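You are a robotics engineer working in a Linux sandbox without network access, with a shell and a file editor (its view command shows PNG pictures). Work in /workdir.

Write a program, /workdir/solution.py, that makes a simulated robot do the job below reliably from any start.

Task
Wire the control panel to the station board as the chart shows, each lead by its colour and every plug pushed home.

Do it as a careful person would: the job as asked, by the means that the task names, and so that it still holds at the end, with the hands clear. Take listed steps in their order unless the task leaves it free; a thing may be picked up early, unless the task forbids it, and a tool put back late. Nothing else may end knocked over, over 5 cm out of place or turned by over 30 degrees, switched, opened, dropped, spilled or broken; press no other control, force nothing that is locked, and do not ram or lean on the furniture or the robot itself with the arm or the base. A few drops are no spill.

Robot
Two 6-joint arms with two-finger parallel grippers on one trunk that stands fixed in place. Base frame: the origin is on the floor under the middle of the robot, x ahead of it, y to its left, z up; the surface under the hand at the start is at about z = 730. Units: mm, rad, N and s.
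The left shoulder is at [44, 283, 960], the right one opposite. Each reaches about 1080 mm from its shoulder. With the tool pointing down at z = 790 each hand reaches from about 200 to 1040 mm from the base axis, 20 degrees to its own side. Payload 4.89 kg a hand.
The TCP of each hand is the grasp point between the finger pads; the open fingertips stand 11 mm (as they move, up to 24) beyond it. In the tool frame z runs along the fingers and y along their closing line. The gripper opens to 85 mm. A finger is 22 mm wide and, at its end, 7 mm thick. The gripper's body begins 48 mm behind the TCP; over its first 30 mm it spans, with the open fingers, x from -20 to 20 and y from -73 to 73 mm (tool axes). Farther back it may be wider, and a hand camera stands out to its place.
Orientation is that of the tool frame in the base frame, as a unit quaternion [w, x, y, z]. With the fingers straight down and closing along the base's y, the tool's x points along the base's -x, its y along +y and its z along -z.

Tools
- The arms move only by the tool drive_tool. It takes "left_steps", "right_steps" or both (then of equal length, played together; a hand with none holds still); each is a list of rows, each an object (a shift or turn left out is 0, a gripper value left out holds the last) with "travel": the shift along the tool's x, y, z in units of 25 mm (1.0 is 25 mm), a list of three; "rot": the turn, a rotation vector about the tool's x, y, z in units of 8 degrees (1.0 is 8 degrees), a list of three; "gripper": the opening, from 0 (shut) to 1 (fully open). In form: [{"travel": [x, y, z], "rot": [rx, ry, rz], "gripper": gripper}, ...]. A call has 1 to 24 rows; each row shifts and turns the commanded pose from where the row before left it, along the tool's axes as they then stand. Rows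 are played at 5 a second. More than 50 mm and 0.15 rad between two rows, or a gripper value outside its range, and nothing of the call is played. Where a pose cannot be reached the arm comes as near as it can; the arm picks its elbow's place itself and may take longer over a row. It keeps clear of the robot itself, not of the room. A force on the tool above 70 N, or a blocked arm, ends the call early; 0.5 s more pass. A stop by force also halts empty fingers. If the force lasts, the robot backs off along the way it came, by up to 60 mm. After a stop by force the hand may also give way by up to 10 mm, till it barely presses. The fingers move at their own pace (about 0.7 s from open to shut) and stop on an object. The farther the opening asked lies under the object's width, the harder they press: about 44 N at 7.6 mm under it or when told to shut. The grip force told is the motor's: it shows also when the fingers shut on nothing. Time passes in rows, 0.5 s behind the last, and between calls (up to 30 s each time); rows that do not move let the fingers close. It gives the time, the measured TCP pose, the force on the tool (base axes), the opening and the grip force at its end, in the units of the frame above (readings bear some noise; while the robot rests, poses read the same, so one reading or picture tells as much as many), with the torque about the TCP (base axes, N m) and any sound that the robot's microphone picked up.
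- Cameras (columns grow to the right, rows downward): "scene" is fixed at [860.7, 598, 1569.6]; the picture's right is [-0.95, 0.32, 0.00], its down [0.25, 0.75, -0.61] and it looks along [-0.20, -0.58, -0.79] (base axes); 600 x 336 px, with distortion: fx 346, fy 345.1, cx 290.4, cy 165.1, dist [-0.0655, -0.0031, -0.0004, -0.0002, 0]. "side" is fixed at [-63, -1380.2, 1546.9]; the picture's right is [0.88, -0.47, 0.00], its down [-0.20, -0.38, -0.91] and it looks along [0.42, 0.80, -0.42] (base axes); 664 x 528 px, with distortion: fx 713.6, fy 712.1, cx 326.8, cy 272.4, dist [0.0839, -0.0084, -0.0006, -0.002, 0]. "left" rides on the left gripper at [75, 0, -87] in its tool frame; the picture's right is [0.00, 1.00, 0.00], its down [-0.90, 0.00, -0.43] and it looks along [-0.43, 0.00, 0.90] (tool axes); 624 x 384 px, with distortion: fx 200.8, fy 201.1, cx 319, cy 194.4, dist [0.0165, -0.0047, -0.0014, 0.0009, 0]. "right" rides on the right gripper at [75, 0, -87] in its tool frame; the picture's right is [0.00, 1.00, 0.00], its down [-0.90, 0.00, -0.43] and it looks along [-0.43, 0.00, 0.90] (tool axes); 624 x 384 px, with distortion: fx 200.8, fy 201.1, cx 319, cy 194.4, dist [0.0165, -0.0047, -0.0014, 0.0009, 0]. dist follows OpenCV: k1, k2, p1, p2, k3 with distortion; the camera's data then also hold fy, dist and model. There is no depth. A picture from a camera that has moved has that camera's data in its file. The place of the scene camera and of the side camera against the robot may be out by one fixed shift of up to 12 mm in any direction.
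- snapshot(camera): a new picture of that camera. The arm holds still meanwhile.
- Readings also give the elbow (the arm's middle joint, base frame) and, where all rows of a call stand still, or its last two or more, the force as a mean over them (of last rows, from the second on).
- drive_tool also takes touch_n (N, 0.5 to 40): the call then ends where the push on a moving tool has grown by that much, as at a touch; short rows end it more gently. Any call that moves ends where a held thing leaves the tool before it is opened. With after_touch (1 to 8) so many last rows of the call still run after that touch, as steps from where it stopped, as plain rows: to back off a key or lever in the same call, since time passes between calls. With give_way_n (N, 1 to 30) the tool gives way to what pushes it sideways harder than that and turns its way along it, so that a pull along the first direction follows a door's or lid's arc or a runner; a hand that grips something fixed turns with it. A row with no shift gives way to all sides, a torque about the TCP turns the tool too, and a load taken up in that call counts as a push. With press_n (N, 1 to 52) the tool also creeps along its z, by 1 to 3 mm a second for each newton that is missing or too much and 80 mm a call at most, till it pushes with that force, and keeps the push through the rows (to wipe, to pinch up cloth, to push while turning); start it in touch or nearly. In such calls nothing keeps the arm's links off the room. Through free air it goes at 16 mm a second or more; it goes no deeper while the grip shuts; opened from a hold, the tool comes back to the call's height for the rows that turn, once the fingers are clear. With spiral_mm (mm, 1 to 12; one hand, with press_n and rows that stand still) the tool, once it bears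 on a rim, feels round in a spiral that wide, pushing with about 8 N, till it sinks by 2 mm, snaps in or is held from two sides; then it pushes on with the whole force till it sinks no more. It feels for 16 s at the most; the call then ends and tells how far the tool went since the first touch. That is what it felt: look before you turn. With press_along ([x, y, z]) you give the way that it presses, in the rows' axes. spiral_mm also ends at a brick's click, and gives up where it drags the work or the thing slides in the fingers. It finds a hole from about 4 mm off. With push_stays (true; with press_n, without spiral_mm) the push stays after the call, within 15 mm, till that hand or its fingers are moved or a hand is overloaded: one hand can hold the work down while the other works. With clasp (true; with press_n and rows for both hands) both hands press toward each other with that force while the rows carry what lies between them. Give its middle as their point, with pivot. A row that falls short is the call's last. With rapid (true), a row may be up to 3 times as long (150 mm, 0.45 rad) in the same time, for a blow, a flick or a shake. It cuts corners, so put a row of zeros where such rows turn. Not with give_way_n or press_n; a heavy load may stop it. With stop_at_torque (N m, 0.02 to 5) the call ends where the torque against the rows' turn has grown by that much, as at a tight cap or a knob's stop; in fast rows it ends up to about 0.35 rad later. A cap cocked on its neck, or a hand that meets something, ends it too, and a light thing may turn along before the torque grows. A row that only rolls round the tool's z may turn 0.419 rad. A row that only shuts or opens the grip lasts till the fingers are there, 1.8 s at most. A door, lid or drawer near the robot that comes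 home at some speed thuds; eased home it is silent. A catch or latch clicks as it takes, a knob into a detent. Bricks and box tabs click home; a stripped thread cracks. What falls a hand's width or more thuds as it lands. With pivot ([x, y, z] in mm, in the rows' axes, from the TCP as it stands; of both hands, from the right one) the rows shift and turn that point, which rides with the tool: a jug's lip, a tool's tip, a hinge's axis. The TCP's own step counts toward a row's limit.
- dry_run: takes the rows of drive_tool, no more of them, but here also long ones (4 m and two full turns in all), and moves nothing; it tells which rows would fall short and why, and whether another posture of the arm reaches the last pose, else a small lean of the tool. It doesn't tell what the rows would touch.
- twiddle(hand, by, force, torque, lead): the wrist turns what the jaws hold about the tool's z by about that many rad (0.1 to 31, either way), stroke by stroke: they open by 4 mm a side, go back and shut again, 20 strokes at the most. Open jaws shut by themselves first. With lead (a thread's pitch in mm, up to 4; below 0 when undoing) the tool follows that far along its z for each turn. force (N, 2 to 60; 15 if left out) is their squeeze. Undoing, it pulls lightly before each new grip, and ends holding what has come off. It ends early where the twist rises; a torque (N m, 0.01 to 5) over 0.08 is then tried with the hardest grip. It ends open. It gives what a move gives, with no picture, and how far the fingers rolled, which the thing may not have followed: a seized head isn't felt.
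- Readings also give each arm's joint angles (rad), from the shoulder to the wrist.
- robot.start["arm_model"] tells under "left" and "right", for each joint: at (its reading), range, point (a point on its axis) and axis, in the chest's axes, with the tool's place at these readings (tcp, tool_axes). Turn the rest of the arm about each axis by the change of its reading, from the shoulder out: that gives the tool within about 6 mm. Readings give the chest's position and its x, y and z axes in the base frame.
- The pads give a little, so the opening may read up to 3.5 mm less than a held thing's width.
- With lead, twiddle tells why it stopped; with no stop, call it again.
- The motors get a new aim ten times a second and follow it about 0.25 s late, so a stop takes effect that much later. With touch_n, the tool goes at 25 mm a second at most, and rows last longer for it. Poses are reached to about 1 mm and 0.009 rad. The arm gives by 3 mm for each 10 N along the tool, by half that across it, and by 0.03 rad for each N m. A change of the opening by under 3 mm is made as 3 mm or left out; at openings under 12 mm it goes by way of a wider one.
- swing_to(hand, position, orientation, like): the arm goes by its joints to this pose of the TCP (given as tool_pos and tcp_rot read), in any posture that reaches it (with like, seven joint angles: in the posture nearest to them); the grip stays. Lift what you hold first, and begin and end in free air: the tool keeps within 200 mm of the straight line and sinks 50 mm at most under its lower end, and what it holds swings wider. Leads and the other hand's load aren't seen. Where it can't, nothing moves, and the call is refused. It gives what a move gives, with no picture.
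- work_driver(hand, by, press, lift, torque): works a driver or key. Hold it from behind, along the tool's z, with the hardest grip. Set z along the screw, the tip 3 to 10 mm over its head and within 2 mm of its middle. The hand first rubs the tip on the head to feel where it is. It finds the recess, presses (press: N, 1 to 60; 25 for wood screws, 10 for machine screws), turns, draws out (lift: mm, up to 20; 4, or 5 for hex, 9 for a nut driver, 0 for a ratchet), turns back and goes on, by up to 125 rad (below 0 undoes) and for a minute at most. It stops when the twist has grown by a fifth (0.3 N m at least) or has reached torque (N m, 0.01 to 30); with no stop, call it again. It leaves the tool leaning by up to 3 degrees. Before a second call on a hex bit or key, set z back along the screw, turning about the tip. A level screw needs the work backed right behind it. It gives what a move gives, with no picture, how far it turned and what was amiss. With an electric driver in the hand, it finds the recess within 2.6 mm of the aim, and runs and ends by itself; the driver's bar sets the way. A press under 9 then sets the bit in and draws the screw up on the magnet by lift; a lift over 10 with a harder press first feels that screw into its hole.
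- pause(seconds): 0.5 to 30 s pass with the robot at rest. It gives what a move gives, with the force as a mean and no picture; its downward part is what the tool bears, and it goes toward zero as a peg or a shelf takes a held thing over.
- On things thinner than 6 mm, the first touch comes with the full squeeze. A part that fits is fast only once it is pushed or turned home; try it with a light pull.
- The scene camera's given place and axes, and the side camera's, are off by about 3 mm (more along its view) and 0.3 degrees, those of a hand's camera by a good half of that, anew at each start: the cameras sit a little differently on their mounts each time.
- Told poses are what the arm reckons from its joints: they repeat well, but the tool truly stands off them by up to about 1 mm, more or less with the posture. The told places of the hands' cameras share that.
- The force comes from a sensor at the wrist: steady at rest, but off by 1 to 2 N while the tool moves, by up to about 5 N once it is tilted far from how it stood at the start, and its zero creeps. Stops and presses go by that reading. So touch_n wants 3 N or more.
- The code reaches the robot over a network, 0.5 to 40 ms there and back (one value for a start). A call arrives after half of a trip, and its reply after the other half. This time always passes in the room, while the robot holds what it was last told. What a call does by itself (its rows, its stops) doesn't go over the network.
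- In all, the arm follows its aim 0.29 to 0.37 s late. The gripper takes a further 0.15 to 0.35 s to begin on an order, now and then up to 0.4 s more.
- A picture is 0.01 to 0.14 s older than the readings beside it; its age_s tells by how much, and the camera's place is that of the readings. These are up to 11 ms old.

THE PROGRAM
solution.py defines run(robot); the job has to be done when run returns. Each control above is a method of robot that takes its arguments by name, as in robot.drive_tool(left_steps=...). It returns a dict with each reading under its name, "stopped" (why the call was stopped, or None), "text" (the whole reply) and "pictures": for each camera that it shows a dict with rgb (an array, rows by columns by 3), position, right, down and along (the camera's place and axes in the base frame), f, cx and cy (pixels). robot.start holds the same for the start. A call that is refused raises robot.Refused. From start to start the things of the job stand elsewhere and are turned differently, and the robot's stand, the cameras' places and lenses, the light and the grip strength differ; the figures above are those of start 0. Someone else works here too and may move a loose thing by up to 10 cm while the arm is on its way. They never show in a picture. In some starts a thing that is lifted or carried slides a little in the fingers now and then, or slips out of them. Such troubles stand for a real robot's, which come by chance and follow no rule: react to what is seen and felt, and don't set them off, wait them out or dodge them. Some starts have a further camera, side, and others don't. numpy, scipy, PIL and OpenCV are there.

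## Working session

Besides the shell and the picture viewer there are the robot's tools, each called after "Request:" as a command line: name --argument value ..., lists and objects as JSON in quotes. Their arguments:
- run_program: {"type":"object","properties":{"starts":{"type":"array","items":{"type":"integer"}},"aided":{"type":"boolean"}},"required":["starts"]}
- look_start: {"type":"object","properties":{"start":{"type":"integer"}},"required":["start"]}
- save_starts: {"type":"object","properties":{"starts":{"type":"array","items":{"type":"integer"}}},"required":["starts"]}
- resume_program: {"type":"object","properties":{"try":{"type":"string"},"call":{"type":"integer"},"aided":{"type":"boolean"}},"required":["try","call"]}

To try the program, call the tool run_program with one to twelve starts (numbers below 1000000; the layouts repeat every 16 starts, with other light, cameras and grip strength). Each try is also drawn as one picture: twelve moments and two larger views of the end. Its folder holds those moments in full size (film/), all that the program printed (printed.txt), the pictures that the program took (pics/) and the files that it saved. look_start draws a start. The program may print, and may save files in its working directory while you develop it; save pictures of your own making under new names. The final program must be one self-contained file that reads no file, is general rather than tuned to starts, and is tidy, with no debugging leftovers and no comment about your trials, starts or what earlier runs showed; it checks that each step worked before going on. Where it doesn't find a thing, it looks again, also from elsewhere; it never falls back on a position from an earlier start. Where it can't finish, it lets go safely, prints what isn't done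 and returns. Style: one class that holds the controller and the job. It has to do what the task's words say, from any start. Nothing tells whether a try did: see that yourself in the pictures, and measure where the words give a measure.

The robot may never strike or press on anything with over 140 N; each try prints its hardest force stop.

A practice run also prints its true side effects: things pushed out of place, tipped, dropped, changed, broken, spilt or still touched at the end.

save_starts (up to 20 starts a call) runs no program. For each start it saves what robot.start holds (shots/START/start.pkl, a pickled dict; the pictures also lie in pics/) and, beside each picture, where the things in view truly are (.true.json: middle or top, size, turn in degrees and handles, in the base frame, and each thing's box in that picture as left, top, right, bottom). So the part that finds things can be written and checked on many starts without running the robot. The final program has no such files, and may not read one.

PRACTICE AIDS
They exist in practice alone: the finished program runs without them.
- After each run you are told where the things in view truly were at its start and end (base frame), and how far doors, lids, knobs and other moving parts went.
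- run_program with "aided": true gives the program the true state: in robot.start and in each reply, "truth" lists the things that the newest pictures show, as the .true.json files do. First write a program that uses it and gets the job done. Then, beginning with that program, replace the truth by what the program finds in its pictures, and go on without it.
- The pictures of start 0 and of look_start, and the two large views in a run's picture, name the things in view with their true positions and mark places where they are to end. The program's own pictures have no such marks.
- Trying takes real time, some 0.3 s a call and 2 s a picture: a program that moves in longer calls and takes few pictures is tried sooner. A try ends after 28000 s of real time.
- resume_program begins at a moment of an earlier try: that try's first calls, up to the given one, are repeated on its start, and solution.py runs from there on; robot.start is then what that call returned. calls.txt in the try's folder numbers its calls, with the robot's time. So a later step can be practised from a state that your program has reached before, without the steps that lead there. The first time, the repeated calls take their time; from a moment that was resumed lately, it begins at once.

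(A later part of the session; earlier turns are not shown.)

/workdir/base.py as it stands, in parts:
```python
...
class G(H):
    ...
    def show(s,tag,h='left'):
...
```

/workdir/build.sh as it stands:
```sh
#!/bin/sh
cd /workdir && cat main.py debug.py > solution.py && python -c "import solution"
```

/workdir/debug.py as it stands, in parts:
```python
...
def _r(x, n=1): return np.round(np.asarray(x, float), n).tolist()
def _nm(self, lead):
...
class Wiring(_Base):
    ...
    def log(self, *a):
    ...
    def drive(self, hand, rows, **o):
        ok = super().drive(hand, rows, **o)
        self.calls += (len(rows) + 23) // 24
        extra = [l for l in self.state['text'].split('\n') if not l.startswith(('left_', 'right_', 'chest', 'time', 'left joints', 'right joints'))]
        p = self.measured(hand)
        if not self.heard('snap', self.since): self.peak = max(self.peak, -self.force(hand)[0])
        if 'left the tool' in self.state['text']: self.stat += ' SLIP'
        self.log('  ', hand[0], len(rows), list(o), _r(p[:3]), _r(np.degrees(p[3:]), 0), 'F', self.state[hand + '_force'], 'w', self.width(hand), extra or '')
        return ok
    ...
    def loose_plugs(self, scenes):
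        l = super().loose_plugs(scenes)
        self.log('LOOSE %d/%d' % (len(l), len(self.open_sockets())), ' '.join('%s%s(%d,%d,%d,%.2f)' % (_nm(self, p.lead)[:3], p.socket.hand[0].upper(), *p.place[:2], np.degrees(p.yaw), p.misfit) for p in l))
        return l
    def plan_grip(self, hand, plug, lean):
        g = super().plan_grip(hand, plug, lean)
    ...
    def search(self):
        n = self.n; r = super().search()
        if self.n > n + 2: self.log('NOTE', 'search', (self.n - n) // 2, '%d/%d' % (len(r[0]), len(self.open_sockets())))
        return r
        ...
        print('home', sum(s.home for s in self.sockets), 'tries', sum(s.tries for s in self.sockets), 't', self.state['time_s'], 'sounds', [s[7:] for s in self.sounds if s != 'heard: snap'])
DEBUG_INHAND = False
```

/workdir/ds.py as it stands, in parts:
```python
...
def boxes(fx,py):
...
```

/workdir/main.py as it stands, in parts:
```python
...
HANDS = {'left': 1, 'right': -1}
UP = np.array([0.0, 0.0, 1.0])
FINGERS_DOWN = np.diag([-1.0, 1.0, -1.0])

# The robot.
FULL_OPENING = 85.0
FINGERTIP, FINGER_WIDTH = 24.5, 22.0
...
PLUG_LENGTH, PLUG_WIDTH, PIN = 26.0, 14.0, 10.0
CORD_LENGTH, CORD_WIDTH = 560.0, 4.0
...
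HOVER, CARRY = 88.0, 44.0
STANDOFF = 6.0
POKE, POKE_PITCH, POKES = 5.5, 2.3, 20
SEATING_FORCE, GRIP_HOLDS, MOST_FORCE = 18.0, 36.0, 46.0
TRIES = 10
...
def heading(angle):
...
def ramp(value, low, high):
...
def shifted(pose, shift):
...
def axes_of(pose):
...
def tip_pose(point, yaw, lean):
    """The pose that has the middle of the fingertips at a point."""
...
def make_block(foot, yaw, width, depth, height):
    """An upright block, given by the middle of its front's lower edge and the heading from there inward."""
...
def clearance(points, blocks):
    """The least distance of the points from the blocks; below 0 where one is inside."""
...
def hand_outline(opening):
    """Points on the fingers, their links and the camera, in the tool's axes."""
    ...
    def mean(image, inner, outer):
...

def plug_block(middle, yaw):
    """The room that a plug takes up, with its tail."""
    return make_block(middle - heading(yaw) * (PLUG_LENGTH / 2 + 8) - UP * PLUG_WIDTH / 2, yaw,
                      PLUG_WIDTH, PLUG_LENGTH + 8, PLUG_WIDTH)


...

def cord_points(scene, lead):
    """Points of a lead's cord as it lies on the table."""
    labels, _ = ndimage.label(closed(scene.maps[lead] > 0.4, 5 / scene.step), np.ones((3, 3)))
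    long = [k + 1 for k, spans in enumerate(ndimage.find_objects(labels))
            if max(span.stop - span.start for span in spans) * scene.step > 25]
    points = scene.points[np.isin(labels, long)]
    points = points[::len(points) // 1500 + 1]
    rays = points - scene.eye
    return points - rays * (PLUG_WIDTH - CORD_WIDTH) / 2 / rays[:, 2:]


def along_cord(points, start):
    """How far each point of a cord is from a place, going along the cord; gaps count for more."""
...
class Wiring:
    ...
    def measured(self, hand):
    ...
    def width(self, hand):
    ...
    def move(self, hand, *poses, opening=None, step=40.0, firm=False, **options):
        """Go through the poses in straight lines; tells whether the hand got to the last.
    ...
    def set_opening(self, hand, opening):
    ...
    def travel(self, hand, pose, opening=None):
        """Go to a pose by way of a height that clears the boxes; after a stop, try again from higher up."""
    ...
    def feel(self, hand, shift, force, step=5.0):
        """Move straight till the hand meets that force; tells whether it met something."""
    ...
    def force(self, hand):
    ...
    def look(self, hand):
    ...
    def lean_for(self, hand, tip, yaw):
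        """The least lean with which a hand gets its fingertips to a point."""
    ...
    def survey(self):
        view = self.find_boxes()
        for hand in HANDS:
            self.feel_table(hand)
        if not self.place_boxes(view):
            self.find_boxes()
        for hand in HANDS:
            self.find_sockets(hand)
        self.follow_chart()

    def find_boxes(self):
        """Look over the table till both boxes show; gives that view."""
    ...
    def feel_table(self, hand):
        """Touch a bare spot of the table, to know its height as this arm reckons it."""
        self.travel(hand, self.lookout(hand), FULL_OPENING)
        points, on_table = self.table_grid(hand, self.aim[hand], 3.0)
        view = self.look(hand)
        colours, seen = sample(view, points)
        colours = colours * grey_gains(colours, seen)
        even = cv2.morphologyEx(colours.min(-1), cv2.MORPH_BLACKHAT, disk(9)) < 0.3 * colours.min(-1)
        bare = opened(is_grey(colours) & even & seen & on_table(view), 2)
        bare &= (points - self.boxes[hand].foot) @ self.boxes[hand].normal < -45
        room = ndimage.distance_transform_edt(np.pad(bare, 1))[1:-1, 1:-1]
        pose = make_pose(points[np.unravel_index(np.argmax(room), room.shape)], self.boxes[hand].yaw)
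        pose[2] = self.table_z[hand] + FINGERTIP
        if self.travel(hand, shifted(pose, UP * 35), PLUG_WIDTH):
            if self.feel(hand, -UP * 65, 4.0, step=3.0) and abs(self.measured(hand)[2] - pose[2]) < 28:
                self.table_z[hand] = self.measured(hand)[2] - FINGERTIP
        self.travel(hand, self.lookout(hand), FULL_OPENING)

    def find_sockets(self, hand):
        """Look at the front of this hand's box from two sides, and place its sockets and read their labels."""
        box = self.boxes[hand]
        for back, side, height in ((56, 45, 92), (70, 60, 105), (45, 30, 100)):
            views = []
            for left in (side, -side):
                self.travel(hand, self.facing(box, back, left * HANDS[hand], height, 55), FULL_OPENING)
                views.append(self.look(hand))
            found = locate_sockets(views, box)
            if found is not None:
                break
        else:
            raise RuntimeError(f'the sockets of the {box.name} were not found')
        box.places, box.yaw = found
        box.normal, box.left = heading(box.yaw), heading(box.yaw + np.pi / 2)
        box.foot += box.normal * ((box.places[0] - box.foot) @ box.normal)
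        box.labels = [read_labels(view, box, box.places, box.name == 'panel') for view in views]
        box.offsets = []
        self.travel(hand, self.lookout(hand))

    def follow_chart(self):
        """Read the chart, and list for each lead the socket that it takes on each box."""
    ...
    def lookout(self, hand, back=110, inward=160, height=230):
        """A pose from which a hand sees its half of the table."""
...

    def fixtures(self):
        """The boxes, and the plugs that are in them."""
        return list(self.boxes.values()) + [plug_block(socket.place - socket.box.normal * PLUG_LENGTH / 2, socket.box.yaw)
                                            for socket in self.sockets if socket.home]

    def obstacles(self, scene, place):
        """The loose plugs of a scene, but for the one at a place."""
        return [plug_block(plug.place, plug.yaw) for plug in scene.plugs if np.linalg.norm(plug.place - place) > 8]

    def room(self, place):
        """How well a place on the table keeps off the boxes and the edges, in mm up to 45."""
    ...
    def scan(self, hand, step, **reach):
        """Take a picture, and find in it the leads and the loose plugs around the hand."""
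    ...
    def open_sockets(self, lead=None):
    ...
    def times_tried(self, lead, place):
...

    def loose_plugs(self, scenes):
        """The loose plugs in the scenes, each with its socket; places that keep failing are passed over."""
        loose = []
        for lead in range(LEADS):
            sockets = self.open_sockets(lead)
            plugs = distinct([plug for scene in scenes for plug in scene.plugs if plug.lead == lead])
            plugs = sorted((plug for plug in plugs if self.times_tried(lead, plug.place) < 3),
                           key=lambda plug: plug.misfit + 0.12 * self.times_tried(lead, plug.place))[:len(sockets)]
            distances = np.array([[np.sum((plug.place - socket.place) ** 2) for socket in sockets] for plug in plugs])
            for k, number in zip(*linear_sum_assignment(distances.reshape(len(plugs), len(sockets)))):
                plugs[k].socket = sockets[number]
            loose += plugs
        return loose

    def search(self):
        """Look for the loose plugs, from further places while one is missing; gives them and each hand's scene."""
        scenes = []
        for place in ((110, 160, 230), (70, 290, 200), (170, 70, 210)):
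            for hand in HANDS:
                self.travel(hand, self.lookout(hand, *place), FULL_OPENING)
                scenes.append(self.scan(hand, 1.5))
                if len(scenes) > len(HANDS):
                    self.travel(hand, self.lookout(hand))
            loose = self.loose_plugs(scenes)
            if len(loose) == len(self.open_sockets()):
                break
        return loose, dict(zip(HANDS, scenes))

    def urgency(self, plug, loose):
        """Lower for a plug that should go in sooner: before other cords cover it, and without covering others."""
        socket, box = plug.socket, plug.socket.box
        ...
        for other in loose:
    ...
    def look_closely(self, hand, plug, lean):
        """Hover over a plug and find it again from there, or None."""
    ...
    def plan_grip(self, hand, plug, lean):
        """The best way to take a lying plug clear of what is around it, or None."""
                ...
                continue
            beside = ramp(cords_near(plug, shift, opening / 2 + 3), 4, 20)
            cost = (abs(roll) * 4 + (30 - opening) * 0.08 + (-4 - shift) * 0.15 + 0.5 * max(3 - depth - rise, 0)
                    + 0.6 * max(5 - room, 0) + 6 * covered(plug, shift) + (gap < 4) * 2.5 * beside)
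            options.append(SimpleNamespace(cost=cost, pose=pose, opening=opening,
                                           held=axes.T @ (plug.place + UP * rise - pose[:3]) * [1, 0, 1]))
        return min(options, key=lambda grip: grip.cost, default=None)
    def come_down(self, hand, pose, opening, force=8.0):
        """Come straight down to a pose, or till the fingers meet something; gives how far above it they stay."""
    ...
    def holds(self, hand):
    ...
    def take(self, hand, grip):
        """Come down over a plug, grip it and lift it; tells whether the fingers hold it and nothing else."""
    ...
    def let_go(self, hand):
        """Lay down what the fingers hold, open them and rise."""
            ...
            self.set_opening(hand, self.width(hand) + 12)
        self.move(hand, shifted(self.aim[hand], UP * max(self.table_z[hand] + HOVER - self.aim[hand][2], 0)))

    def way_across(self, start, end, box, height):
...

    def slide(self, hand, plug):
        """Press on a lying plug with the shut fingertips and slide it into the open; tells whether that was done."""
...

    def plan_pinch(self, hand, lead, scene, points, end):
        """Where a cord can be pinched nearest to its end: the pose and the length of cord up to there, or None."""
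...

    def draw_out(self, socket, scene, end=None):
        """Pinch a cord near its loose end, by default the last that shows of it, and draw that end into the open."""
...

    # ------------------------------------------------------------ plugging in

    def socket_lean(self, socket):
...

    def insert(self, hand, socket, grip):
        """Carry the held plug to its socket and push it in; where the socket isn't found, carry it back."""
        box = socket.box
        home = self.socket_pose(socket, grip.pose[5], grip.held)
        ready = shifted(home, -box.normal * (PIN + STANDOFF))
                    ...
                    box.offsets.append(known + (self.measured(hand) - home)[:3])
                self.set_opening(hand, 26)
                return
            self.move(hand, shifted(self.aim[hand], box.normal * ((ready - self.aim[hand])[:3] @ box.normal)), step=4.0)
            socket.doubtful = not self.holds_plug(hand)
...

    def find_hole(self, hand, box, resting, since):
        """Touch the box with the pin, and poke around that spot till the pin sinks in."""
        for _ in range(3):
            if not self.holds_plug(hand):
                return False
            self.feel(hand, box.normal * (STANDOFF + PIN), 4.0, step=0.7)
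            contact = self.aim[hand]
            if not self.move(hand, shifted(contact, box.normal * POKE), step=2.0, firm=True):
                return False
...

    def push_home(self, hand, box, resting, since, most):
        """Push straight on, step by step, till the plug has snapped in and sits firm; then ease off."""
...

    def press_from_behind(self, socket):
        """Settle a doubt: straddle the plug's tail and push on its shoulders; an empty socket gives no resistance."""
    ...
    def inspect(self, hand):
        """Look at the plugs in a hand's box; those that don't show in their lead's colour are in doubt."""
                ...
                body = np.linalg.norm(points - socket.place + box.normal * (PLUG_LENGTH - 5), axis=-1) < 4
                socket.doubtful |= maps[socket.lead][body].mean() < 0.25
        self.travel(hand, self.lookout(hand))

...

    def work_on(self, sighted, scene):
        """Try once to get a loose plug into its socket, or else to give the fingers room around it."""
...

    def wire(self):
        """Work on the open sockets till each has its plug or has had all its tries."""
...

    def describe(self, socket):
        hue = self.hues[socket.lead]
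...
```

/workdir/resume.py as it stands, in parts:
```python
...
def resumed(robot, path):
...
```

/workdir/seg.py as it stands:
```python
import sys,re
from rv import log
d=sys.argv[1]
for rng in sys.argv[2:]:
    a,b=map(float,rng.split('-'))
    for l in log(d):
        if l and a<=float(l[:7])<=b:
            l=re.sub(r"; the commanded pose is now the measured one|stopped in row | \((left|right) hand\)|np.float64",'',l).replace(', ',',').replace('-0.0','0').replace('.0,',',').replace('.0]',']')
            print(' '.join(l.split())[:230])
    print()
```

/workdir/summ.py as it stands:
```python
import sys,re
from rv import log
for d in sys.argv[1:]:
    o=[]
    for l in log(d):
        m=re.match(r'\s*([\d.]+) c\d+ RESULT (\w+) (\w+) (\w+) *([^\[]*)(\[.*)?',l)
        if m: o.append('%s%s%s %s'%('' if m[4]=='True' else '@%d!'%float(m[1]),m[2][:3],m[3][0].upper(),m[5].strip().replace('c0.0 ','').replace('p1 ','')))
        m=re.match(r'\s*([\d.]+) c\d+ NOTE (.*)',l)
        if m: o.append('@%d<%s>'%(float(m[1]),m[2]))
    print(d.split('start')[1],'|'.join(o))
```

```bash
cd /workdir && python - <<'E'
s=open('main.py').read()
def rep(a,b,n=1):
    global s
    assert s.count(a)==n,(s.count(a),a)
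    s=s.replace(a,b)
def between(a,b,new):
    global s
    i=s.index(a); j=s.index(b,i); s=s[:i]+new+s[j:]
between('def plug_block','def cord_points','''def plug_block(middle, yaw, tail=8.0):
    """The room that a plug takes up, with so much of its tail."""
    return make_block(middle - heading(yaw) * (PLUG_LENGTH / 2 + tail) - UP * PLUG_WIDTH / 2, yaw,
                      PLUG_WIDTH, PLUG_LENGTH + tail, PLUG_WIDTH)


def cords_near(plug, shift, half_length, half_width):
    """The area that other cords cover of a patch that lies shifted along a plug."""
    scene = plug.scene
    cords = scene.points[scene.others[plug.lead] > 0.5] - plug.place
    along, across = cords @ heading(plug.yaw), cords @ heading(plug.yaw + np.pi / 2)
    return np.sum((np.abs(along - shift) < half_length) & (np.abs(across) < half_width)) * scene.step ** 2


def covered(plug, shift=0.0):
    """How surely another cord lies over a plug, from 0 to 1."""
    return ramp(cords_near(plug, shift, FINGER_WIDTH / 2 + 2, PLUG_WIDTH / 2 - 2), 8, 30)


''')
rep("cords_near(plug, shift, opening / 2 + 3), 4, 20)","cords_near(plug, shift, PLUG_LENGTH, opening / 2 + 3), 4, 20)")
between('    def fixtures','    def obstacles','''    def fixtures(self):
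        """The boxes, and the plugs that are in them with the stiff part of their cords."""
        seated = [plug_block(socket.place - socket.box.normal * PLUG_LENGTH / 2, socket.box.yaw, 30.0)
                  for socket in self.sockets if socket.home]
        return [*self.boxes.values(), *seated]

''')
between('    def search','    def urgency','''    def search(self):
        """Look for the loose plugs, from further places while one is missing; gives them and each hand's scene."""
        scenes = [self.scan(hand, 1.5) for hand in HANDS]
        for place, hand in product(((70, 290, 200), (170, 70, 210)), HANDS):
            if len(self.loose_plugs(scenes)) == len(self.open_sockets()):
                break
            self.travel(hand, self.lookout(hand, *place))
            scenes.append(self.scan(hand, 1.5))
            self.retire(hand)
        return self.loose_plugs(scenes), dict(zip(HANDS, scenes))

''')
rep('''            options.append(SimpleNamespace(cost=cost, pose=pose, opening=opening,
''','''            options.append(SimpleNamespace(cost=cost, action=self.plug_in, pose=pose, opening=opening,
''')
rep('''        self.move(hand, shifted(self.aim[hand], UP * max(self.table_z[hand] + HOVER - self.aim[hand][2], 0)))
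''','''        rise = self.table_z[hand] + HOVER - self.aim[hand][2]
        if rise > 5:
            self.move(hand, shifted(self.aim[hand], UP * rise))

    def retire(self, hand):
        self.let_go(hand)
        self.travel(hand, self.lookout(hand), FULL_OPENING)
''')
between('    def slide(self','    def plan_pinch','''    def plan_slide(self, hand, plug):
        """Where to press on a lying plug with the shut fingertips, and where to slide it to; or None."""
        box, others = self.boxes[hand], self.obstacles(plug.scene, plug.place)
        top = plug.place + UP * PLUG_WIDTH / 2
        lean = self.lean_for(hand, top, box.yaw)
        poses = [tip_pose(top + box.left * left - box.normal * back, box.yaw, lean)
                 for left, back in product((0, 6, -6), (0, 2, 4, 6, 9))]
        outline = hand_outline(0) @ axes_of(poses[0]).T
        start = next((pose for pose in poses if clearance(pose[:3] + outline, self.fixtures() + others) > 3), None)
        if start is None or covered(plug) > 0.5:
            return None

        def worth(shift):
            way = np.outer((0.25, 0.5, 0.75, 1.0), shift)
            if clearance(start[:3] + way[:, None] + outline, self.fixtures()) < 3:
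                return -np.inf
            apart = 2 * clearance(plug.place + way[1:], others) if others else np.inf
            return min(self.room(plug.place + shift), apart) - 0.1 * np.linalg.norm(shift)

        shift = max((way * length for way in COMPASS for length in (25, 40, 60)), key=worth)
        return SimpleNamespace(cost=1.6, action=self.slide, pose=start, shift=shift) if worth(shift) > 0 else None

    def slide(self, socket, plan):
        hand = socket.hand
        if 2 < self.come_down(hand, shifted(plan.pose, -UP * 6), 0, 4.0) < 10:
            self.move(hand, shifted(self.aim[hand], plan.shift), step=3.0, firm=True, press_n=6.0)
            self.aim[hand][:3] = self.measured(hand)[:3]

''')
rep("def plan_pinch","def find_pinch")
between('    def draw_out','    # ------------------------------------------------------------ plugging in','''    def plan_draw(self, socket, scene, end=None):
        """Where to pinch a cord, and where to take it so that its loose end comes into the open; or None.

        Without a place for that end, the last that shows of the cord is taken for it.
        """
        mate = next(other for other in self.sockets if other.lead == socket.lead and other is not socket)
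        points = cord_points(scene, socket.lead)
        if len(points) < 20:
            return None
        if end is None:
            end = points[np.argmax(along_cord(points, mate.place))]
        pinch = self.find_pinch(socket.hand, socket.lead, scene, points, end)
        if pinch is None:
            return None
        pose, length = pinch

        def worth(way):
            goal = end + way * (length + DRAW)
            slack = CORD_LENGTH - 60 - length - np.linalg.norm(goal - mate.place)
            return (self.room(end + way * DRAW) + 2 * min(self.room(goal) - 35, slack, 0)
                    - 0.1 * np.linalg.norm(goal - pose[:3]))

        goal = end + max(COMPASS, key=worth) * (length + DRAW)
        plan = SimpleNamespace(cost=2.4, action=self.draw, pose=pose, shift=(goal - pose[:3]) * [1, 1, 0])
        return plan if self.room(goal) > 20 else None

    def draw(self, socket, plan):
        hand = socket.hand
        self.tried.append((socket.lead, plan.pose[:3]))
        if 1 < self.come_down(hand, shifted(plan.pose, -UP * 4), 24, 4.0) < 7:
            self.set_opening(hand, 0)
            if self.holds(hand) and self.width(hand) < 1.6 * CORD_WIDTH and not self.feel(hand, UP * 20, 8.0):
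                self.feel(hand, plan.shift, 5.0)

''')
rep('''    def insert(self, hand, socket, grip):
        """Carry the held plug to its socket and push it in; where the socket isn't found, carry it back."""
        box = socket.box
''','''    def plug_in(self, socket, grip):
        """Take a plug, carry it to its socket and push it in; where the hole isn't found, carry it back."""
        hand, box = socket.hand, socket.box
        if not self.take(hand, grip):
            return
''')
rep('''            self.set_opening(hand, 26)
        self.let_go(hand)
''','''            self.set_opening(hand, 26)
        self.retire(hand)
''')
rep('''maps[socket.lead][body].mean() < 0.25
        self.travel(hand, self.lookout(hand))''','''maps[socket.lead][body].mean() < 0.25
        self.retire(hand)''')
between('    def work_on','    def describe','''    def choose_plan(self, sighted, scene):
        """Look closely at a plug and choose between taking, sliding and drawing it; what failed before goes last."""
        socket, hand = sighted.socket, sighted.socket.hand
        lean, failed = self.socket_lean(socket), self.times_tried(sighted.lead, sighted.place)
        self.tried.append((sighted.lead, sighted.place))
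        plug = self.look_closely(hand, sighted, lean)
        if plug is None:
            return None
        grip = self.plan_grip(hand, plug, lean)
        if grip:
            grip.cost -= 0.3 * socket.tries
        plans = [grip, self.plan_slide(hand, plug), self.plan_draw(socket, scene, plug.place)]
        plans = sorted(filter(None, plans), key=lambda plan: plan.cost)
        return plans[failed % len(plans)] if plans else None

    def settle_doubts(self):
        for socket in self.sockets:
            if socket.doubtful:
                self.press_from_behind(socket)

    def wire(self):
        """Work on the open sockets till each has its plug or has had all its tries."""
        while any(socket.tries < TRIES for socket in self.open_sockets()):
            loose, scenes = self.search()
            plug = min((plug for plug in loose if plug.socket.tries < TRIES),
                       key=lambda plug: self.urgency(plug, loose), default=None)
            socket = plug.socket if plug else min(self.open_sockets(), key=lambda socket: socket.tries)
            scene = scenes[socket.hand]
            plan = self.choose_plan(plug, scene) if plug else self.plan_draw(socket, scene)
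            if plan:
                plan.action(socket, plan)
            socket.tries += 1
            self.retire(socket.hand)
            self.settle_doubts()
            if not self.open_sockets():
                for hand in HANDS:
                    self.inspect(hand)
                self.settle_doubts()

''')
rep("FINGERS_DOWN = np.diag([-1.0, 1.0, -1.0])\n","FINGERS_DOWN = np.diag([-1.0, 1.0, -1.0])\nCOMPASS = [np.array([np.cos(turn), np.sin(turn), 0.0]) for turn in np.radians(np.arange(0, 360, 15))]\n")
rep("STANDOFF = 6.0\n","STANDOFF, DRAW = 6.0, 70.0\n")
rep('''        self.follow_chart()
''','''        self.follow_chart()
        self.retire('left')
''')
rep('''        self.travel(hand, self.lookout(hand), FULL_OPENING)
        points, on_table''','''        self.retire(hand)
        points, on_table''')
rep('''- FINGERTIP
        self.travel(hand, self.lookout(hand), FULL_OPENING)
''','''- FINGERTIP
        self.retire(hand)
''')
rep('''        box.offsets = []
        self.travel(hand, self.lookout(hand))
''','''        box.offsets = []
        self.retire(hand)
''')
open('main.py','w').write(s)

d=open('debug.py').read()
i=d.index('    def slide'); j=d.index('    def press_from_behind')
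d=d[:i]+'''    def slide(self, socket, plan):
        super().slide(socket, plan); self.stat += ' slide(%d,%d)' % tuple(plan.shift[:2]); self.done(socket)
    def draw(self, socket, plan):
        self.log('DRAW', _r(plan.pose), _r(plan.shift)); super().draw(socket, plan)
        self.stat += ' draw(w%.1f)' % self.width(socket.hand); self.done(socket)
    def plan_draw(self, socket, scene, end=None):
        r = super().plan_draw(socket, scene, end)
        if end is None: self.stat = ' blind'; r or self.done(socket)
        return r
    def plug_in(self, socket, grip):
        super().plug_in(socket, grip); self.done(socket)
    def done(self, s):
        self.log('RESULT', _nm(self, s.lead), s.box.name, s.home, self.stat, _r(s.box.offsets[-1]) if s.home else '')
    def choose_plan(self, plug, scene):
        s = plug.socket; self.log('WIRE', _nm(self, plug.lead), s.box.name); self.stat = ''
        r = super().choose_plan(plug, scene)
        if not r: self.stat += ' noplan'; self.done(s)
        return r
'''+d[j:]
i=d.index('    def work_on'); j=d.index('    def wire(self)')
d=d[:i]+d[j:]
d=d.replace("'search', (self.n - n) // 2","'search', self.n - n")
d=d.replace("('left_', 'right_', 'chest', 'time',","('left_', 'right_', 'chest', 'time', 'stops so far',")
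d=d.replace("if 'left the tool' in self.state['text']: self.stat += ' SLIP'","if 'left the tool' in self.state['text']: self.stat += ' SLIP'\n        if 'passed its limit' in self.state['text']: self.log('NOTE', 'FORCESTOP')")
d=d.replace("""    def loose_plugs(self, scenes):
        l = super().loose_plugs(scenes)
""","""    def show(self, l):
""").replace("p.misfit) for p in l))\n        return l\n","p.misfit) for p in l))\n")
d=d.replace("n = self.n; r = super().search()\n","n = self.n; r = super().search(); self.show(r[0])\n")
d=d.replace("DEBUG_INHAND = False\n","""    def find_hole(self, hand, box, resting, since):
        if self.trouble == 'drop' and self.rng.random() < 0.3:
            self.set_opening(hand, 30); self.set_opening(hand, 0); self.stat += ' DROP'
        c = self.calls; r = super().find_hole(hand, box, resting, since)
        self.log('HOLE', r, 'pokes', (self.calls - c) // 2); self.stat += ' p%d%s' % ((self.calls - c) // 2, '' if r else 'X')
        return r
    trouble = None; rng = np.random.default_rng()
""")
i=d.index('    def find_hole'); j=d.index('    def push_home'); d=d[:i]+d[j:]
open('debug.py','w').write(d)
E
./build.sh; echo "Wiring.trouble='drop'" >> solution.py; python -c "import solution"
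```

```text
(no output)
```

Request:
run_program --starts '[64,66,73,75]'

```text
start 64: the program ran to its end; ended at 777 s after 468 calls; force stops 1, the hardest at 70 N; side effects: none; picture: runs/017_start64/film.png
truly, at the start (base frame, mm): red lead middle [698.0, 92.0, 733.0]; red plug middle [653.0, 388.0, 737.0], turned -57.0 degrees; red plug middle [728.0, -202.0, 737.0], turned -23.0 degrees; black lead middle [518.0, -40.0, 733.0]; black plug middle [500.0, 260.0, 737.0], turned -33.0 degrees; black plug middle [533.0, -341.0, 737.0], turned -124.0 degrees; blue lead middle [702.0, 12.0, 733.0]; blue plug middle [693.0, 310.0, 737.0], turned -78.0 degrees; blue plug middle [713.0, -287.0, 737.0], turned -67.0 degrees; green lead middle [629.0, -73.0, 733.0]; green plug middle [670.0, 224.0, 737.0], turned -50.0 degrees; green plug middle [602.0, -372.0, 737.0], turned -86.0 degrees; yellow lead middle [658.0, 16.0, 733.0]; yellow plug middle [622.0, 311.0, 737.0], turned 36.0 degrees; yellow plug middle [651.0, -285.0, 737.0], turned -179.0 degrees
truly, at the end (base frame, mm): red lead middle [646.0, 84.0, 742.0]; red plug middle [742.0, 293.0, 760.0], turned 68.0 degrees; red plug middle [742.0, -70.0, 760.0], turned 104.0 degrees; black lead middle [595.0, 114.0, 741.0]; black plug middle [742.0, 246.0, 760.0], turned -3.0 degrees; black plug middle [742.0, -15.0, 760.0], turned -170.0 degrees; blue lead middle [644.0, 17.0, 740.0]; blue plug middle [696.0, 285.0, 739.0], turned -49.0 degrees; blue plug middle [742.0, -180.0, 760.0], turned 127.0 degrees; green lead middle [624.0, -60.0, 741.0]; green plug middle [742.0, 153.0, 760.0], turned -77.0 degrees; green plug middle [742.0, -235.0, 760.0], turned -154.0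 degrees; yellow lead middle [652.0, 11.0, 741.0]; yellow plug middle [742.0, 106.0, 760.0], turned 140.0 degrees; yellow plug middle [742.0, -125.0, 760.0], turned -90.0 degrees
Not done: the blue lead is not home in the panel
home 9 tries 22 t 776.9 sounds []

start 66: the program ran to its end; ended at 491 s after 290 calls; force stops 0; side effects: none; picture: runs/017_start66/film.png
truly, at the start (base frame, mm): red lead middle [689.0, 172.0, 733.0]; red plug middle [672.0, 473.0, 737.0], turned -166.0 degrees; red plug middle [703.0, -128.0, 737.0], turned -17.0 degrees; black lead middle [622.0, 46.0, 733.0]; black plug middle [617.0, 347.0, 737.0], turned -35.0 degrees; black plug middle [625.0, -255.0, 737.0], turned -127.0 degrees; blue lead middle [805.0, 122.0, 733.0]; blue plug middle [806.0, 424.0, 737.0], turned -132.0 degrees; blue plug middle [802.0, -179.0, 737.0], turned -92.0 degrees; green lead middle [687.0, 103.0, 734.0]; green plug middle [757.0, 391.0, 737.0], turned 78.0 degrees; green plug middle [674.0, -197.0, 737.0], turned 97.0 degrees; yellow lead middle [738.0, 144.0, 733.0]; yellow plug middle [736.0, 445.0, 737.0], turned 84.0 degrees; yellow plug middle [737.0, -158.0, 737.0], turned 93.0 degrees
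truly, at the end (base frame, mm): red lead middle [712.0, 202.0, 742.0]; red plug middle [842.0, 394.0, 760.0], turned 86.0 degrees; red plug middle [842.0, 30.0, 760.0], turned -177.0 degrees; black lead middle [728.0, 166.0, 747.0]; black plug middle [842.0, 347.0, 760.0], turned -56.0 degrees; black plug middle [842.0, 85.0, 760.0], turned -167.0 degrees; blue lead middle [724.0, 88.0, 741.0]; blue plug middle [842.0, 300.0, 760.0], turned 81.0 degrees; blue plug middle [842.0, -80.0, 760.0], turned 98.0 degrees; green lead middle [716.0, 56.0, 742.0]; green plug middle [842.0, 253.0, 760.0], turned -21.0 degrees; green plug middle [842.0, -135.0, 760.0], turned -158.0 degrees; yellow lead middle [731.0, 91.0, 741.0]; yellow plug middle [842.0, 206.0, 760.0], turned -91.0 degrees; yellow plug middle [842.0, -25.0, 760.0], turned -163.0 degrees
home 10 tries 13 t 491.4 sounds []

start 73: the program ran to its end; ended at 751 s after 447 calls; force stops 0; side effects: none; picture: runs/017_start73/film.png
truly, at the start (base frame, mm): red lead middle [664.0, 89.0, 733.0]; red plug middle [664.0, 390.0, 737.0], turned -61.0 degrees; red plug middle [662.0, -212.0, 737.0], turned -56.0 degrees; black lead middle [554.0, 23.0, 733.0]; black plug middle [550.0, 325.0, 737.0], turned -35.0 degrees; black plug middle [556.0, -278.0, 737.0], turned -127.0 degrees; blue lead middle [735.0, 51.0, 734.0]; blue plug middle [728.0, 350.0, 737.0], turned -160.0 degrees; blue plug middle [750.0, -248.0, 737.0], turned -149.0 degrees; green lead middle [622.0, 178.0, 733.0]; green plug middle [651.0, 478.0, 737.0], turned -42.0 degrees; green plug middle [591.0, -121.0, 737.0], turned -133.0 degrees; yellow lead middle [752.0, 193.0, 733.0]; yellow plug middle [741.0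, 493.0, 737.0], turned -177.0 degrees; yellow plug middle [794.0, -103.0, 737.0], turned -155.0 degrees
truly, at the end (base frame, mm): red lead middle [695.0, 174.0, 744.0]; red plug middle [792.0, 394.0, 760.0], turned 87.0 degrees; red plug middle [792.0, 30.0, 760.0], turned 157.0 degrees; black lead middle [645.0, 218.0, 741.0]; black plug middle [792.0, 347.0, 760.0], turned -52.0 degrees; black plug middle [792.0, 85.0, 760.0], turned -102.0 degrees; blue lead middle [687.0, 79.0, 740.0]; blue plug middle [792.0, 300.0, 760.0], turned -40.0 degrees; blue plug middle [792.0, -80.0, 760.0], turned -168.0 degrees; green lead middle [694.0, 64.0, 745.0]; green plug middle [792.0, 253.0, 760.0], turned 19.0 degrees; green plug middle [791.0, -135.0, 760.0], turned -81.0 degrees; yellow lead middle [723.0, 134.0, 740.0]; yellow plug middle [792.0, 206.0, 759.0], turned 7.0 degrees; yellow plug middle [792.0, -25.0, 760.0], turned -97.0 degrees
home 10 tries 22 t 751.0 sounds []

start 75: the program ran to its end; ended at 703 s after 442 calls; force stops 0; side effects: none; picture: runs/017_start75/film.png
truly, at the start (base frame, mm): red lead middle [643.0, -14.0, 737.0]; red plug middle [739.0, 268.0, 737.0], turned 159.0 degrees; red plug middle [609.0, -311.0, 737.0], turned -5.0 degrees; black lead middle [562.0, 142.0, 733.0]; black plug middle [609.0, 440.0, 737.0], turned -45.0 degrees; black plug middle [512.0, -155.0, 737.0], turned -136.0 degrees; blue lead middle [706.0, 119.0, 733.0]; blue plug middle [690.0, 420.0, 737.0], turned 152.0 degrees; blue plug middle [729.0, -180.0, 737.0], turned 159.0 degrees; green lead middle [655.0, 166.0, 733.0]; green plug middle [643.0, 466.0, 737.0], turned -42.0 degrees; green plug middle [668.0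, -134.0, 737.0], turned -112.0 degrees; yellow lead middle [629.0, 59.0, 733.0]; yellow plug middle [675.0, 356.0, 737.0], turned -106.0 degrees; yellow plug middle [599.0, -241.0, 737.0], turned -5.0 degrees
truly, at the end (base frame, mm): red lead middle [647.0, 138.0, 743.0]; red plug middle [741.0, 344.0, 760.0], turned 91.0 degrees; red plug middle [742.0, -20.0, 760.0], turned 90.0 degrees; black lead middle [595.0, 162.0, 742.0]; black plug middle [742.0, 297.0, 760.0], turned 61.0 degrees; black plug middle [742.0, 35.0, 760.0], turned -178.0 degrees; blue lead middle [618.0, 59.0, 738.0]; blue plug middle [742.0, 250.0, 760.0], turned 23.0 degrees; blue plug middle [718.0, -175.0, 741.0], turned -55.0 degrees; green lead middle [665.0, 47.0, 741.0]; green plug middle [742.0, 203.0, 760.0], turned -92.0 degrees; green plug middle [741.0, -184.0, 760.0], turned -46.0 degrees; yellow lead middle [592.0, 42.0, 741.0]; yellow plug middle [742.0, 156.0, 760.0], turned -81.0 degrees; yellow plug middle [742.0, -75.0, 759.0], turned 165.0 degrees
Not done: the blue lead is not home in the board
home 9 tries 23 t 702.6 sounds []
```

```bash
cd /workdir && python summ.py runs/017_start* | sed 's/<press [a-z]* [a-z]* False >/<pF>/g'; grep -h "look\|WIRE" runs/017_start64/log.txt | tail -32 | cut -c1-40 | tr '\n' ';' | sed 's/  */ /g'; echo;  grep -h "look\|WIRE" runs/017_start75/log.txt | tail -32 | cut -c1-40 | tr '\n' ';' | sed 's/  */ /g'
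```

```text
64 @63<FORCESTOP>|@63!redB nogrip slide(-38,10)|redB c1.7 p3 f10|@130!bluB c0.9 DROP p0X|@147<pF>|bluB c0.4 f8|yelP p3 f17|yelB f8|@278!greP c0.4 DROP p0X|@297<pF>|@327!greP c0.5 f37X|@351<press green panel True  f21>|@374!bluP c0.5 DROP p0X|@392<pF>|@399!bluP noplan|@411!bluP noplan|@424!bluP noplan|@447<search 6 4/5>|blaP f14|@496<search 6 3/4>|redP f14|@547<search 6 2/3>|blaB f13|@596<search 6 1/2>|greB p2 f14|@644<search 6 0/1>|@658!bluP blind draw(w2.8)|@683<search 6 0/1>|@689!bluP blind draw(w24.4)|@707<search 6 0/1>|@722!bluP blind draw(w3.2)|@742<search 5 1/1>|@744!bluP noplan|@757<search 5 1/1>|@759!bluP noplan|@773<search 5 1/1>|@774!bluP noplan
66 bluP c0.4 f16|greP c0.5 f14|@134!bluB c0.4 DROP p0X|@151<pF>|bluB c0.4 f21|@203!yelB c0.2 DROP p0X|@220<pF>|yelB c0.4 f10|redB f15|blaP f9|yelP f11|blaB c0.4 p2 f17|greB f17|@439!redP DROP p0X|@456<pF>|redP c0.4 f23
73 @61!yelB nogrip slide(-57,15)|@87!bluP DROP p0X|@104<pF>|@125!bluP c0.5 DROP p0X|@142<pF>|@155!bluP c0.5 slide(-12,21)|bluP c0.5 f15|@212!redP c0.4 DROP p0X|@229<pF>|redP c1.2 f16|redB f17|yelP p2 f22|yelB c0.6 f13|@382!bluB DROP p0X|@399<pF>|@416!bluB c0.4 DROP p0X|@433<pF>|@446!bluB c0.4 slide(-51,29)|@467!bluB DROP p0X|@484<pF>|greP c0.5 f16|blaP f17|@570!blaB DROP p0X|@589<pF>|blaB f8|@632!bluB c0.4 draw(w2.4)|greB f13|@682!bluB c6.5 draw(w24.1)|bluB c6.5 f21|@751<press blue board True  SLIP f50X>
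75 @65!yelP c0.5 DROP p0X|@83<pF>|yelP c0.4 p3 f18|@137!redP nogrip slide(-51,29)|redP c0.5 f10|@193!redB c0.5 DROP p0X|@211<pF>|redB c0.5 f10|@264!bluP DROP p0X|@281<pF>|@286<search 3 7/7>|bluP c1.2 f19|blaB f18|yelB f17|greP c1.1 f20|blaP f10|greB f14|@492!bluB nogrip slide(-60,0)|@515!bluB DROP p0X|@532<pF>|@550!bluB nogrip draw(w2.9)|@568<search 4 1/1>|@578!bluB c1.2 takeX(w14)|@591<search 4 1/1>|@608!bluB c0.5 draw(w4.0)|@626<search 4 1/1>|@635!bluB c0.9 takeX(w14)|@656<search 6 0/1>|@656!bluB blind|@671<search 6 0/1>|@671!bluB blind|@686<search 6 0/1>|@686!bluB blind|@701<search 6 0/1>|@701!bluB blind
 668.3 c387 look 80 right; 670.6 c389 look 81 left; 674.4 c392 look 82 right; 677.9 c395 look 83 left; 681.2 c398 look 84 right; 692.9 c404 look 85 left; 692.9 c405 look 86 right; 695.3 c407 look 87 left; 699.1 c410 look 88 right; 702.6 c413 look 89 left; 705.9 c416 look 90 right; 731.0 c427 look 91 left; 731.0 c428 look 92 right; 733.3 c430 look 93 left; 737.1 c433 look 94 right; 740.6 c436 look 95 left; 742.5 c437 WIRE blue panel; 744.2 c439 look 96 left; 746.3 c441 look 97 left; 746.3 c442 look 98 right; 748.6 c444 look 99 left; 752.4 c447 look 100 right; 755.9 c450 look 101 left; 757.7 c451 WIRE blue panel; 759.4 c453 look 102 left; 761.5 c455 look 103 left; 761.5 c456 look 104 right; 764.0 c458 look 105 left; 767.7 c461 look 106 right; 771.2 c464 look 107 left; 773.0 c465 WIRE blue panel; 774.7 c467 look 108 left;
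 591.9 c352 WIRE blue board; 594.0 c354 look 67 right; 618.4 c365 look 68 left; 618.4 c366 look 69 right; 620.6 c368 look 70 left; 624.2 c371 look 71 right; 626.1 c372 WIRE blue board; 628.1 c374 look 72 right; 641.8 c383 look 73 left; 641.8 c384 look 74 right; 644.0 c386 look 75 left; 647.6 c389 look 76 right; 650.9 c392 look 77 left; 654.2 c395 look 78 right; 657.0 c398 look 79 left; 657.0 c399 look 80 right; 659.3 c401 look 81 left; 662.8 c404 look 82 right; 666.2 c407 look 83 left; 669.4 c410 look 84 right; 672.2 c413 look 85 left; 672.2 c414 look 86 right; 674.4 c416 look 87 left; 678.0 c419 look 88 right; 681.4 c422 look 89 left; 684.6 c425 look 90 right; 687.4 c428 look 91 left; 687.4 c429 look 92 right; 689.7 c431 look 93 left; 693.2 c434 look 94 right; 696.6 c437 look 95 left; 699.8 c440 look 96 right;
```

```bash
cd /workdir && grep -h "look\|WIRE\|LOOSE" runs/017_start64/log.txt | awk '$1>390 && $1<430' | cut -c1-140; python seg.py runs/017_start64 58-64 | cut -c1-150; python seg.py runs/017_start73 725-752 | cut -c1-120;  python seg.py runs/017_start75 570-580 | cut -c1-150; python rv.py runs/017_start64 2 1 103 108 && cp v/a.png v/b.png && python rv.py runs/017_start75 2 1 72 92 && python - <<'E'
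import cv2,numpy as np
cv2.imwrite('v/a.png',np.vstack([cv2.imread('v/b.png'),cv2.imread('v/a.png')]))
E
```

```text
 392.3 c223 look 36 left
 392.3 c224 look 37 right
 392.3 c224 LOOSE 5/5 redL(641,404,117,0.05) blaR(530,-340,-87,0.03) blaL(505,261,87,0.25) bluL(739,220,168,0.35) greR(599,-363,-80,0.02)
 392.3 c224 WIRE blue panel
 399.0 c226 look 38 left
 405.0 c228 look 39 left
 405.0 c229 look 40 right
 405.0 c229 LOOSE 5/5 redL(641,404,117,0.07) blaR(530,-340,-87,0.03) blaL(505,262,88,0.26) bluL(740,220,167,0.36) greR(599,-363,-80,0.02)
 405.0 c229 WIRE blue panel
 411.9 c231 look 41 left
 417.8 c233 look 42 left
 417.8 c234 look 43 right
 417.8 c234 LOOSE 5/5 redL(641,404,117,0.06) blaR(530,-340,-87,0.03) blaL(505,261,87,0.25) bluL(739,220,167,0.36) greR(599,-363,-79,0.02)
 417.8 c234 WIRE blue panel
 424.7 c236 look 44 left
59.1 c34 r 13 ['touch_n'] [727.6,-200.1,767.8] [0,0,0] F [-0.7,-0.2,1.6] w 0.0 ["13: the force on the tool changed by as much as was asked; the comman
63.0 c35 NOTE FORCESTOP
63.0 c35 r 15 ['press_n'] [688.9,-190.5,766.9] [0,0,0] F [1.2,-0.3,0.3] w 0.0 ['15: the force on the tool passed its limit at 70 N (the readings are f
63.0 c35 RESULT red board False nogrip slide(-38,10)

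725.9 c430 r 5 [] [696.1,-163.4,960.2] [0,0,0] F [-0.3,0.1,0.3] w 84.7
727.7 c431 r 6 [] [754.1,-79.7,817.2] [0,0,0] F [-0.4,-0.6,0.6] w 25.5
730.1 c432 r 9 ['touch_n'] [754.2,-79.9,778.5] [0,0,0] F [-0.4,-0.3,0.7] w 25.5
731.4 c433 r 1 [] [754.2,-79.8,778.6] [0,0,0] F [-0.6,0.1,0.9] w 9.5
733.7 c434 r 14 ['touch_n'] [764.1,-80.5,778.4] [0,0,0] F [-2.5,-1.5,0.5] w 8.8 ["9: the force on the tool changed by as
735.6 c435 r 3 [] [765,-80.3,778.5] [0,0,0] F [-7,0.3,1.8] w 10.9
736.8 c436 r 3 [] [765.6,-80,778.6] [0,0,-1] F [-12,-1,2.7] w 10.9
738.0 c437 r 3 [] [766.4,-79.9,778.6] [0,0,-1] F [-16.4,-1,3.7] w 10.9
739.3 c438 r 3 [] [766.7,-79.4,778.8] [0,0,-1] F [-23,-2.3,4.7] w 10.9
740.5 c439 r 3 [] [767,-79.2,779] [0,0,-2] F [-31.9,-1.7,6.5] w 10.9
741.7 c440 r 3 [] [767.3,-78.7,779.3] [0,0,-2] F [-37.9,-3.7,8] w 10.9
743.0 c441 r 3 [] [767.3,-78.7,779.6] [0,0,-2] F [-44.7,-4.2,9.2] w 10.9
744.2 c442 r 3 [] [767.5,-78.6,780] [0,-1,-3] F [-50.9,-6.1,10.8] w 10.9
745.9 c443 r 2 [] [766.3,-79,779.9] [0,0,0] F [-2.1,-1,-0.3] w 10.5 ['2: the held thing left the tool']
745.9 c443 PUSH False
746.9 c444 r 2 [] [762.9,-78.4,780.5] [0,0,0] F [0.8,-0.9,0.3] w 9.9
748.1 c445 r 1 [] [762.8,-78.4,780.6] [0,0,0] F [0.6,-0.3,0.5] w 25.8
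749.2 c446 r 2 [] [762.7,-78.8,817.5] [0,0,0] F [-0.5,-0.3,0.1] w 25.8
751.0 c447 r 6 [] [696.5,-163,959] [0,0,0] F [0,0,-0.1] w 85.3
751.0 c447 NOTE press blue board True SLIP f50X

570.6 c335 r 6 [] [712.7,-176,817.6] [-36,0,0] F [0.3,-0.2,0.9] w 30.2
570.6 c336 look 62 right
570.6 c336 GRIP [717,-178.8,737] -36.4 0.28 (1.25,[709.7,-173.5,759.5],[-36.4,0,0],30,[-9,0,22.5])
572.1 c337 r 2 [] [709.5,-173.6,817.6] [-36,0,0] F [0.6,0,0.9] w 30.2
575.4 c338 r 13 ['touch_n'] [709.9,-173.7,759.5] [-36,0,0] F [0.5,0.1,1.4] w 30.2
576.6 c339 r 1 [] [709.3,-173.8,759.4] [-36,0,0] F [-1.8,-0.1,1.2] w 14.0
578.2 c340 r 10 ['touch_n'] [708.8,-173.7,770.6] [-36,0,0] F [-1,-0.7,-1.9] w 14.0 ["5: the force on the tool changed by as much as was asked; the com
578.2 c340 RESULT blue board False c1.2 takeX(w14)
579.7 c341 r 4 ['touch_n'] [709.5,-173.1,760] [-36,0,0] F [-1.4,0,1.2] w 14.0 ["4: the force on the tool changed by as much as was asked; the commande
```

View /workdir/v/a.png

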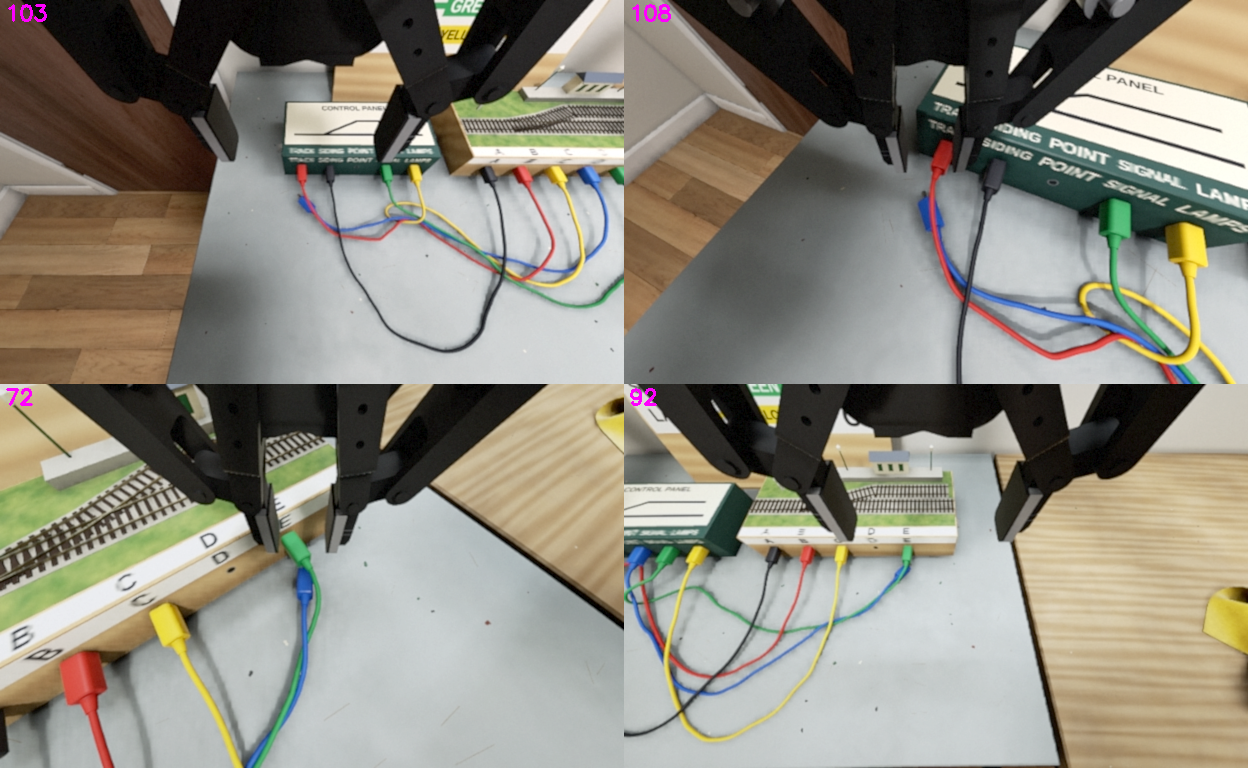

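```bash
cd /workdir && cat > x1.py <<'E'
def run(robot):
    w = resumed(robot, '/workdir/runs/017_start64/v011.pkl')
    hand = 'right'; box = w.boxes[hand]
    w.aim[hand] = w.measured(hand); w.aim[hand][3:] = [box.yaw, 0, 0]
    way = np.array([-38.6, 10.3, 0])
    for k in range(8):
        w.move(hand, shifted(w.aim[hand], way * .15), step=3.01, firm=True, press_n=6)
        print(_r(w.force(hand), 0), _r(w.measured(hand)[:3]), w.width(hand), w.state['stopped']); w.look(hand)
E
cat main.py debug.py resume.py x1.py > solution.py
```

```text
(no output)
```

Request:
resume_program --try "017_start64" --call 34

```text
start 64: the program ran to its end; ended at 70 s after 16 calls; force stops 0; side effects: st red lead b is still touched; picture: runs/018_start64/film.png
truly, at the start (base frame, mm): red lead middle [698.0, 92.0, 733.0]; red plug middle [653.0, 388.0, 737.0], turned -57.0 degrees; red plug middle [728.0, -202.0, 737.0], turned -23.0 degrees; black lead middle [518.0, -40.0, 733.0]; black plug middle [500.0, 260.0, 737.0], turned -33.0 degrees; black plug middle [533.0, -341.0, 737.0], turned -124.0 degrees; blue lead middle [702.0, 12.0, 733.0]; blue plug middle [693.0, 310.0, 737.0], turned -78.0 degrees; blue plug middle [713.0, -287.0, 737.0], turned -67.0 degrees; green lead middle [629.0, -73.0, 733.0]; green plug middle [670.0, 224.0, 737.0], turned -50.0 degrees; green plug middle [602.0, -372.0, 737.0], turned -86.0 degrees; yellow lead middle [658.0, 16.0, 733.0]; yellow plug middle [622.0, 311.0, 737.0], turned 36.0 degrees; yellow plug middle [651.0, -285.0, 737.0], turned -179.0 degrees
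truly, at the end (base frame, mm): red lead middle [692.0, 95.0, 733.0]; red plug middle [653.0, 388.0, 737.0], turned -44.0 degrees; red plug middle [683.0, -190.0, 737.0], turned 175.0 degrees; black lead middle [518.0, -40.0, 733.0]; black plug middle [500.0, 260.0, 737.0], turned -33.0 degrees; black plug middle [533.0, -341.0, 737.0], turned -124.0 degrees; blue lead middle [693.0, 12.0, 733.0]; blue plug middle [693.0, 310.0, 737.0], turned -109.0 degrees; blue plug middle [704.0, -283.0, 737.0], turned -176.0 degrees; green lead middle [629.0, -73.0, 733.0]; green plug middle [670.0, 224.0, 737.0], turned -50.0 degrees; green plug middle [602.0, -372.0, 737.0], turned -86.0 degrees; yellow lead middle [658.0, 16.0, 733.0]; yellow plug middle [622.0, 311.0, 737.0], turned -2.0 degrees; yellow plug middle [651.0, -285.0, 737.0], turned -163.0 degrees
[4.0, -1.0, 6.0] [723.6, -199.1, 767.6] 0.0 None
[2.0, -2.0, 5.0] [717.2, -197.1, 767.8] 0.0 None
[3.0, -1.0, 6.0] [711.5, -195.6, 767.9] 0.0 None
[3.0, -1.0, 6.0] [706.3, -194.3, 767.7] 0.0 None
[3.0, -1.0, 6.0] [700.4, -192.8, 767.8] 0.0 None
[2.0, -1.0, 4.0] [693.7, -191.1, 767.7] 0.0 None
[4.0, -2.0, 6.0] [688.6, -189.5, 767.9] 0.0 None
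[4.0, -2.0, 7.0] [682.3, -187.6, 767.8] 0.0 None
```

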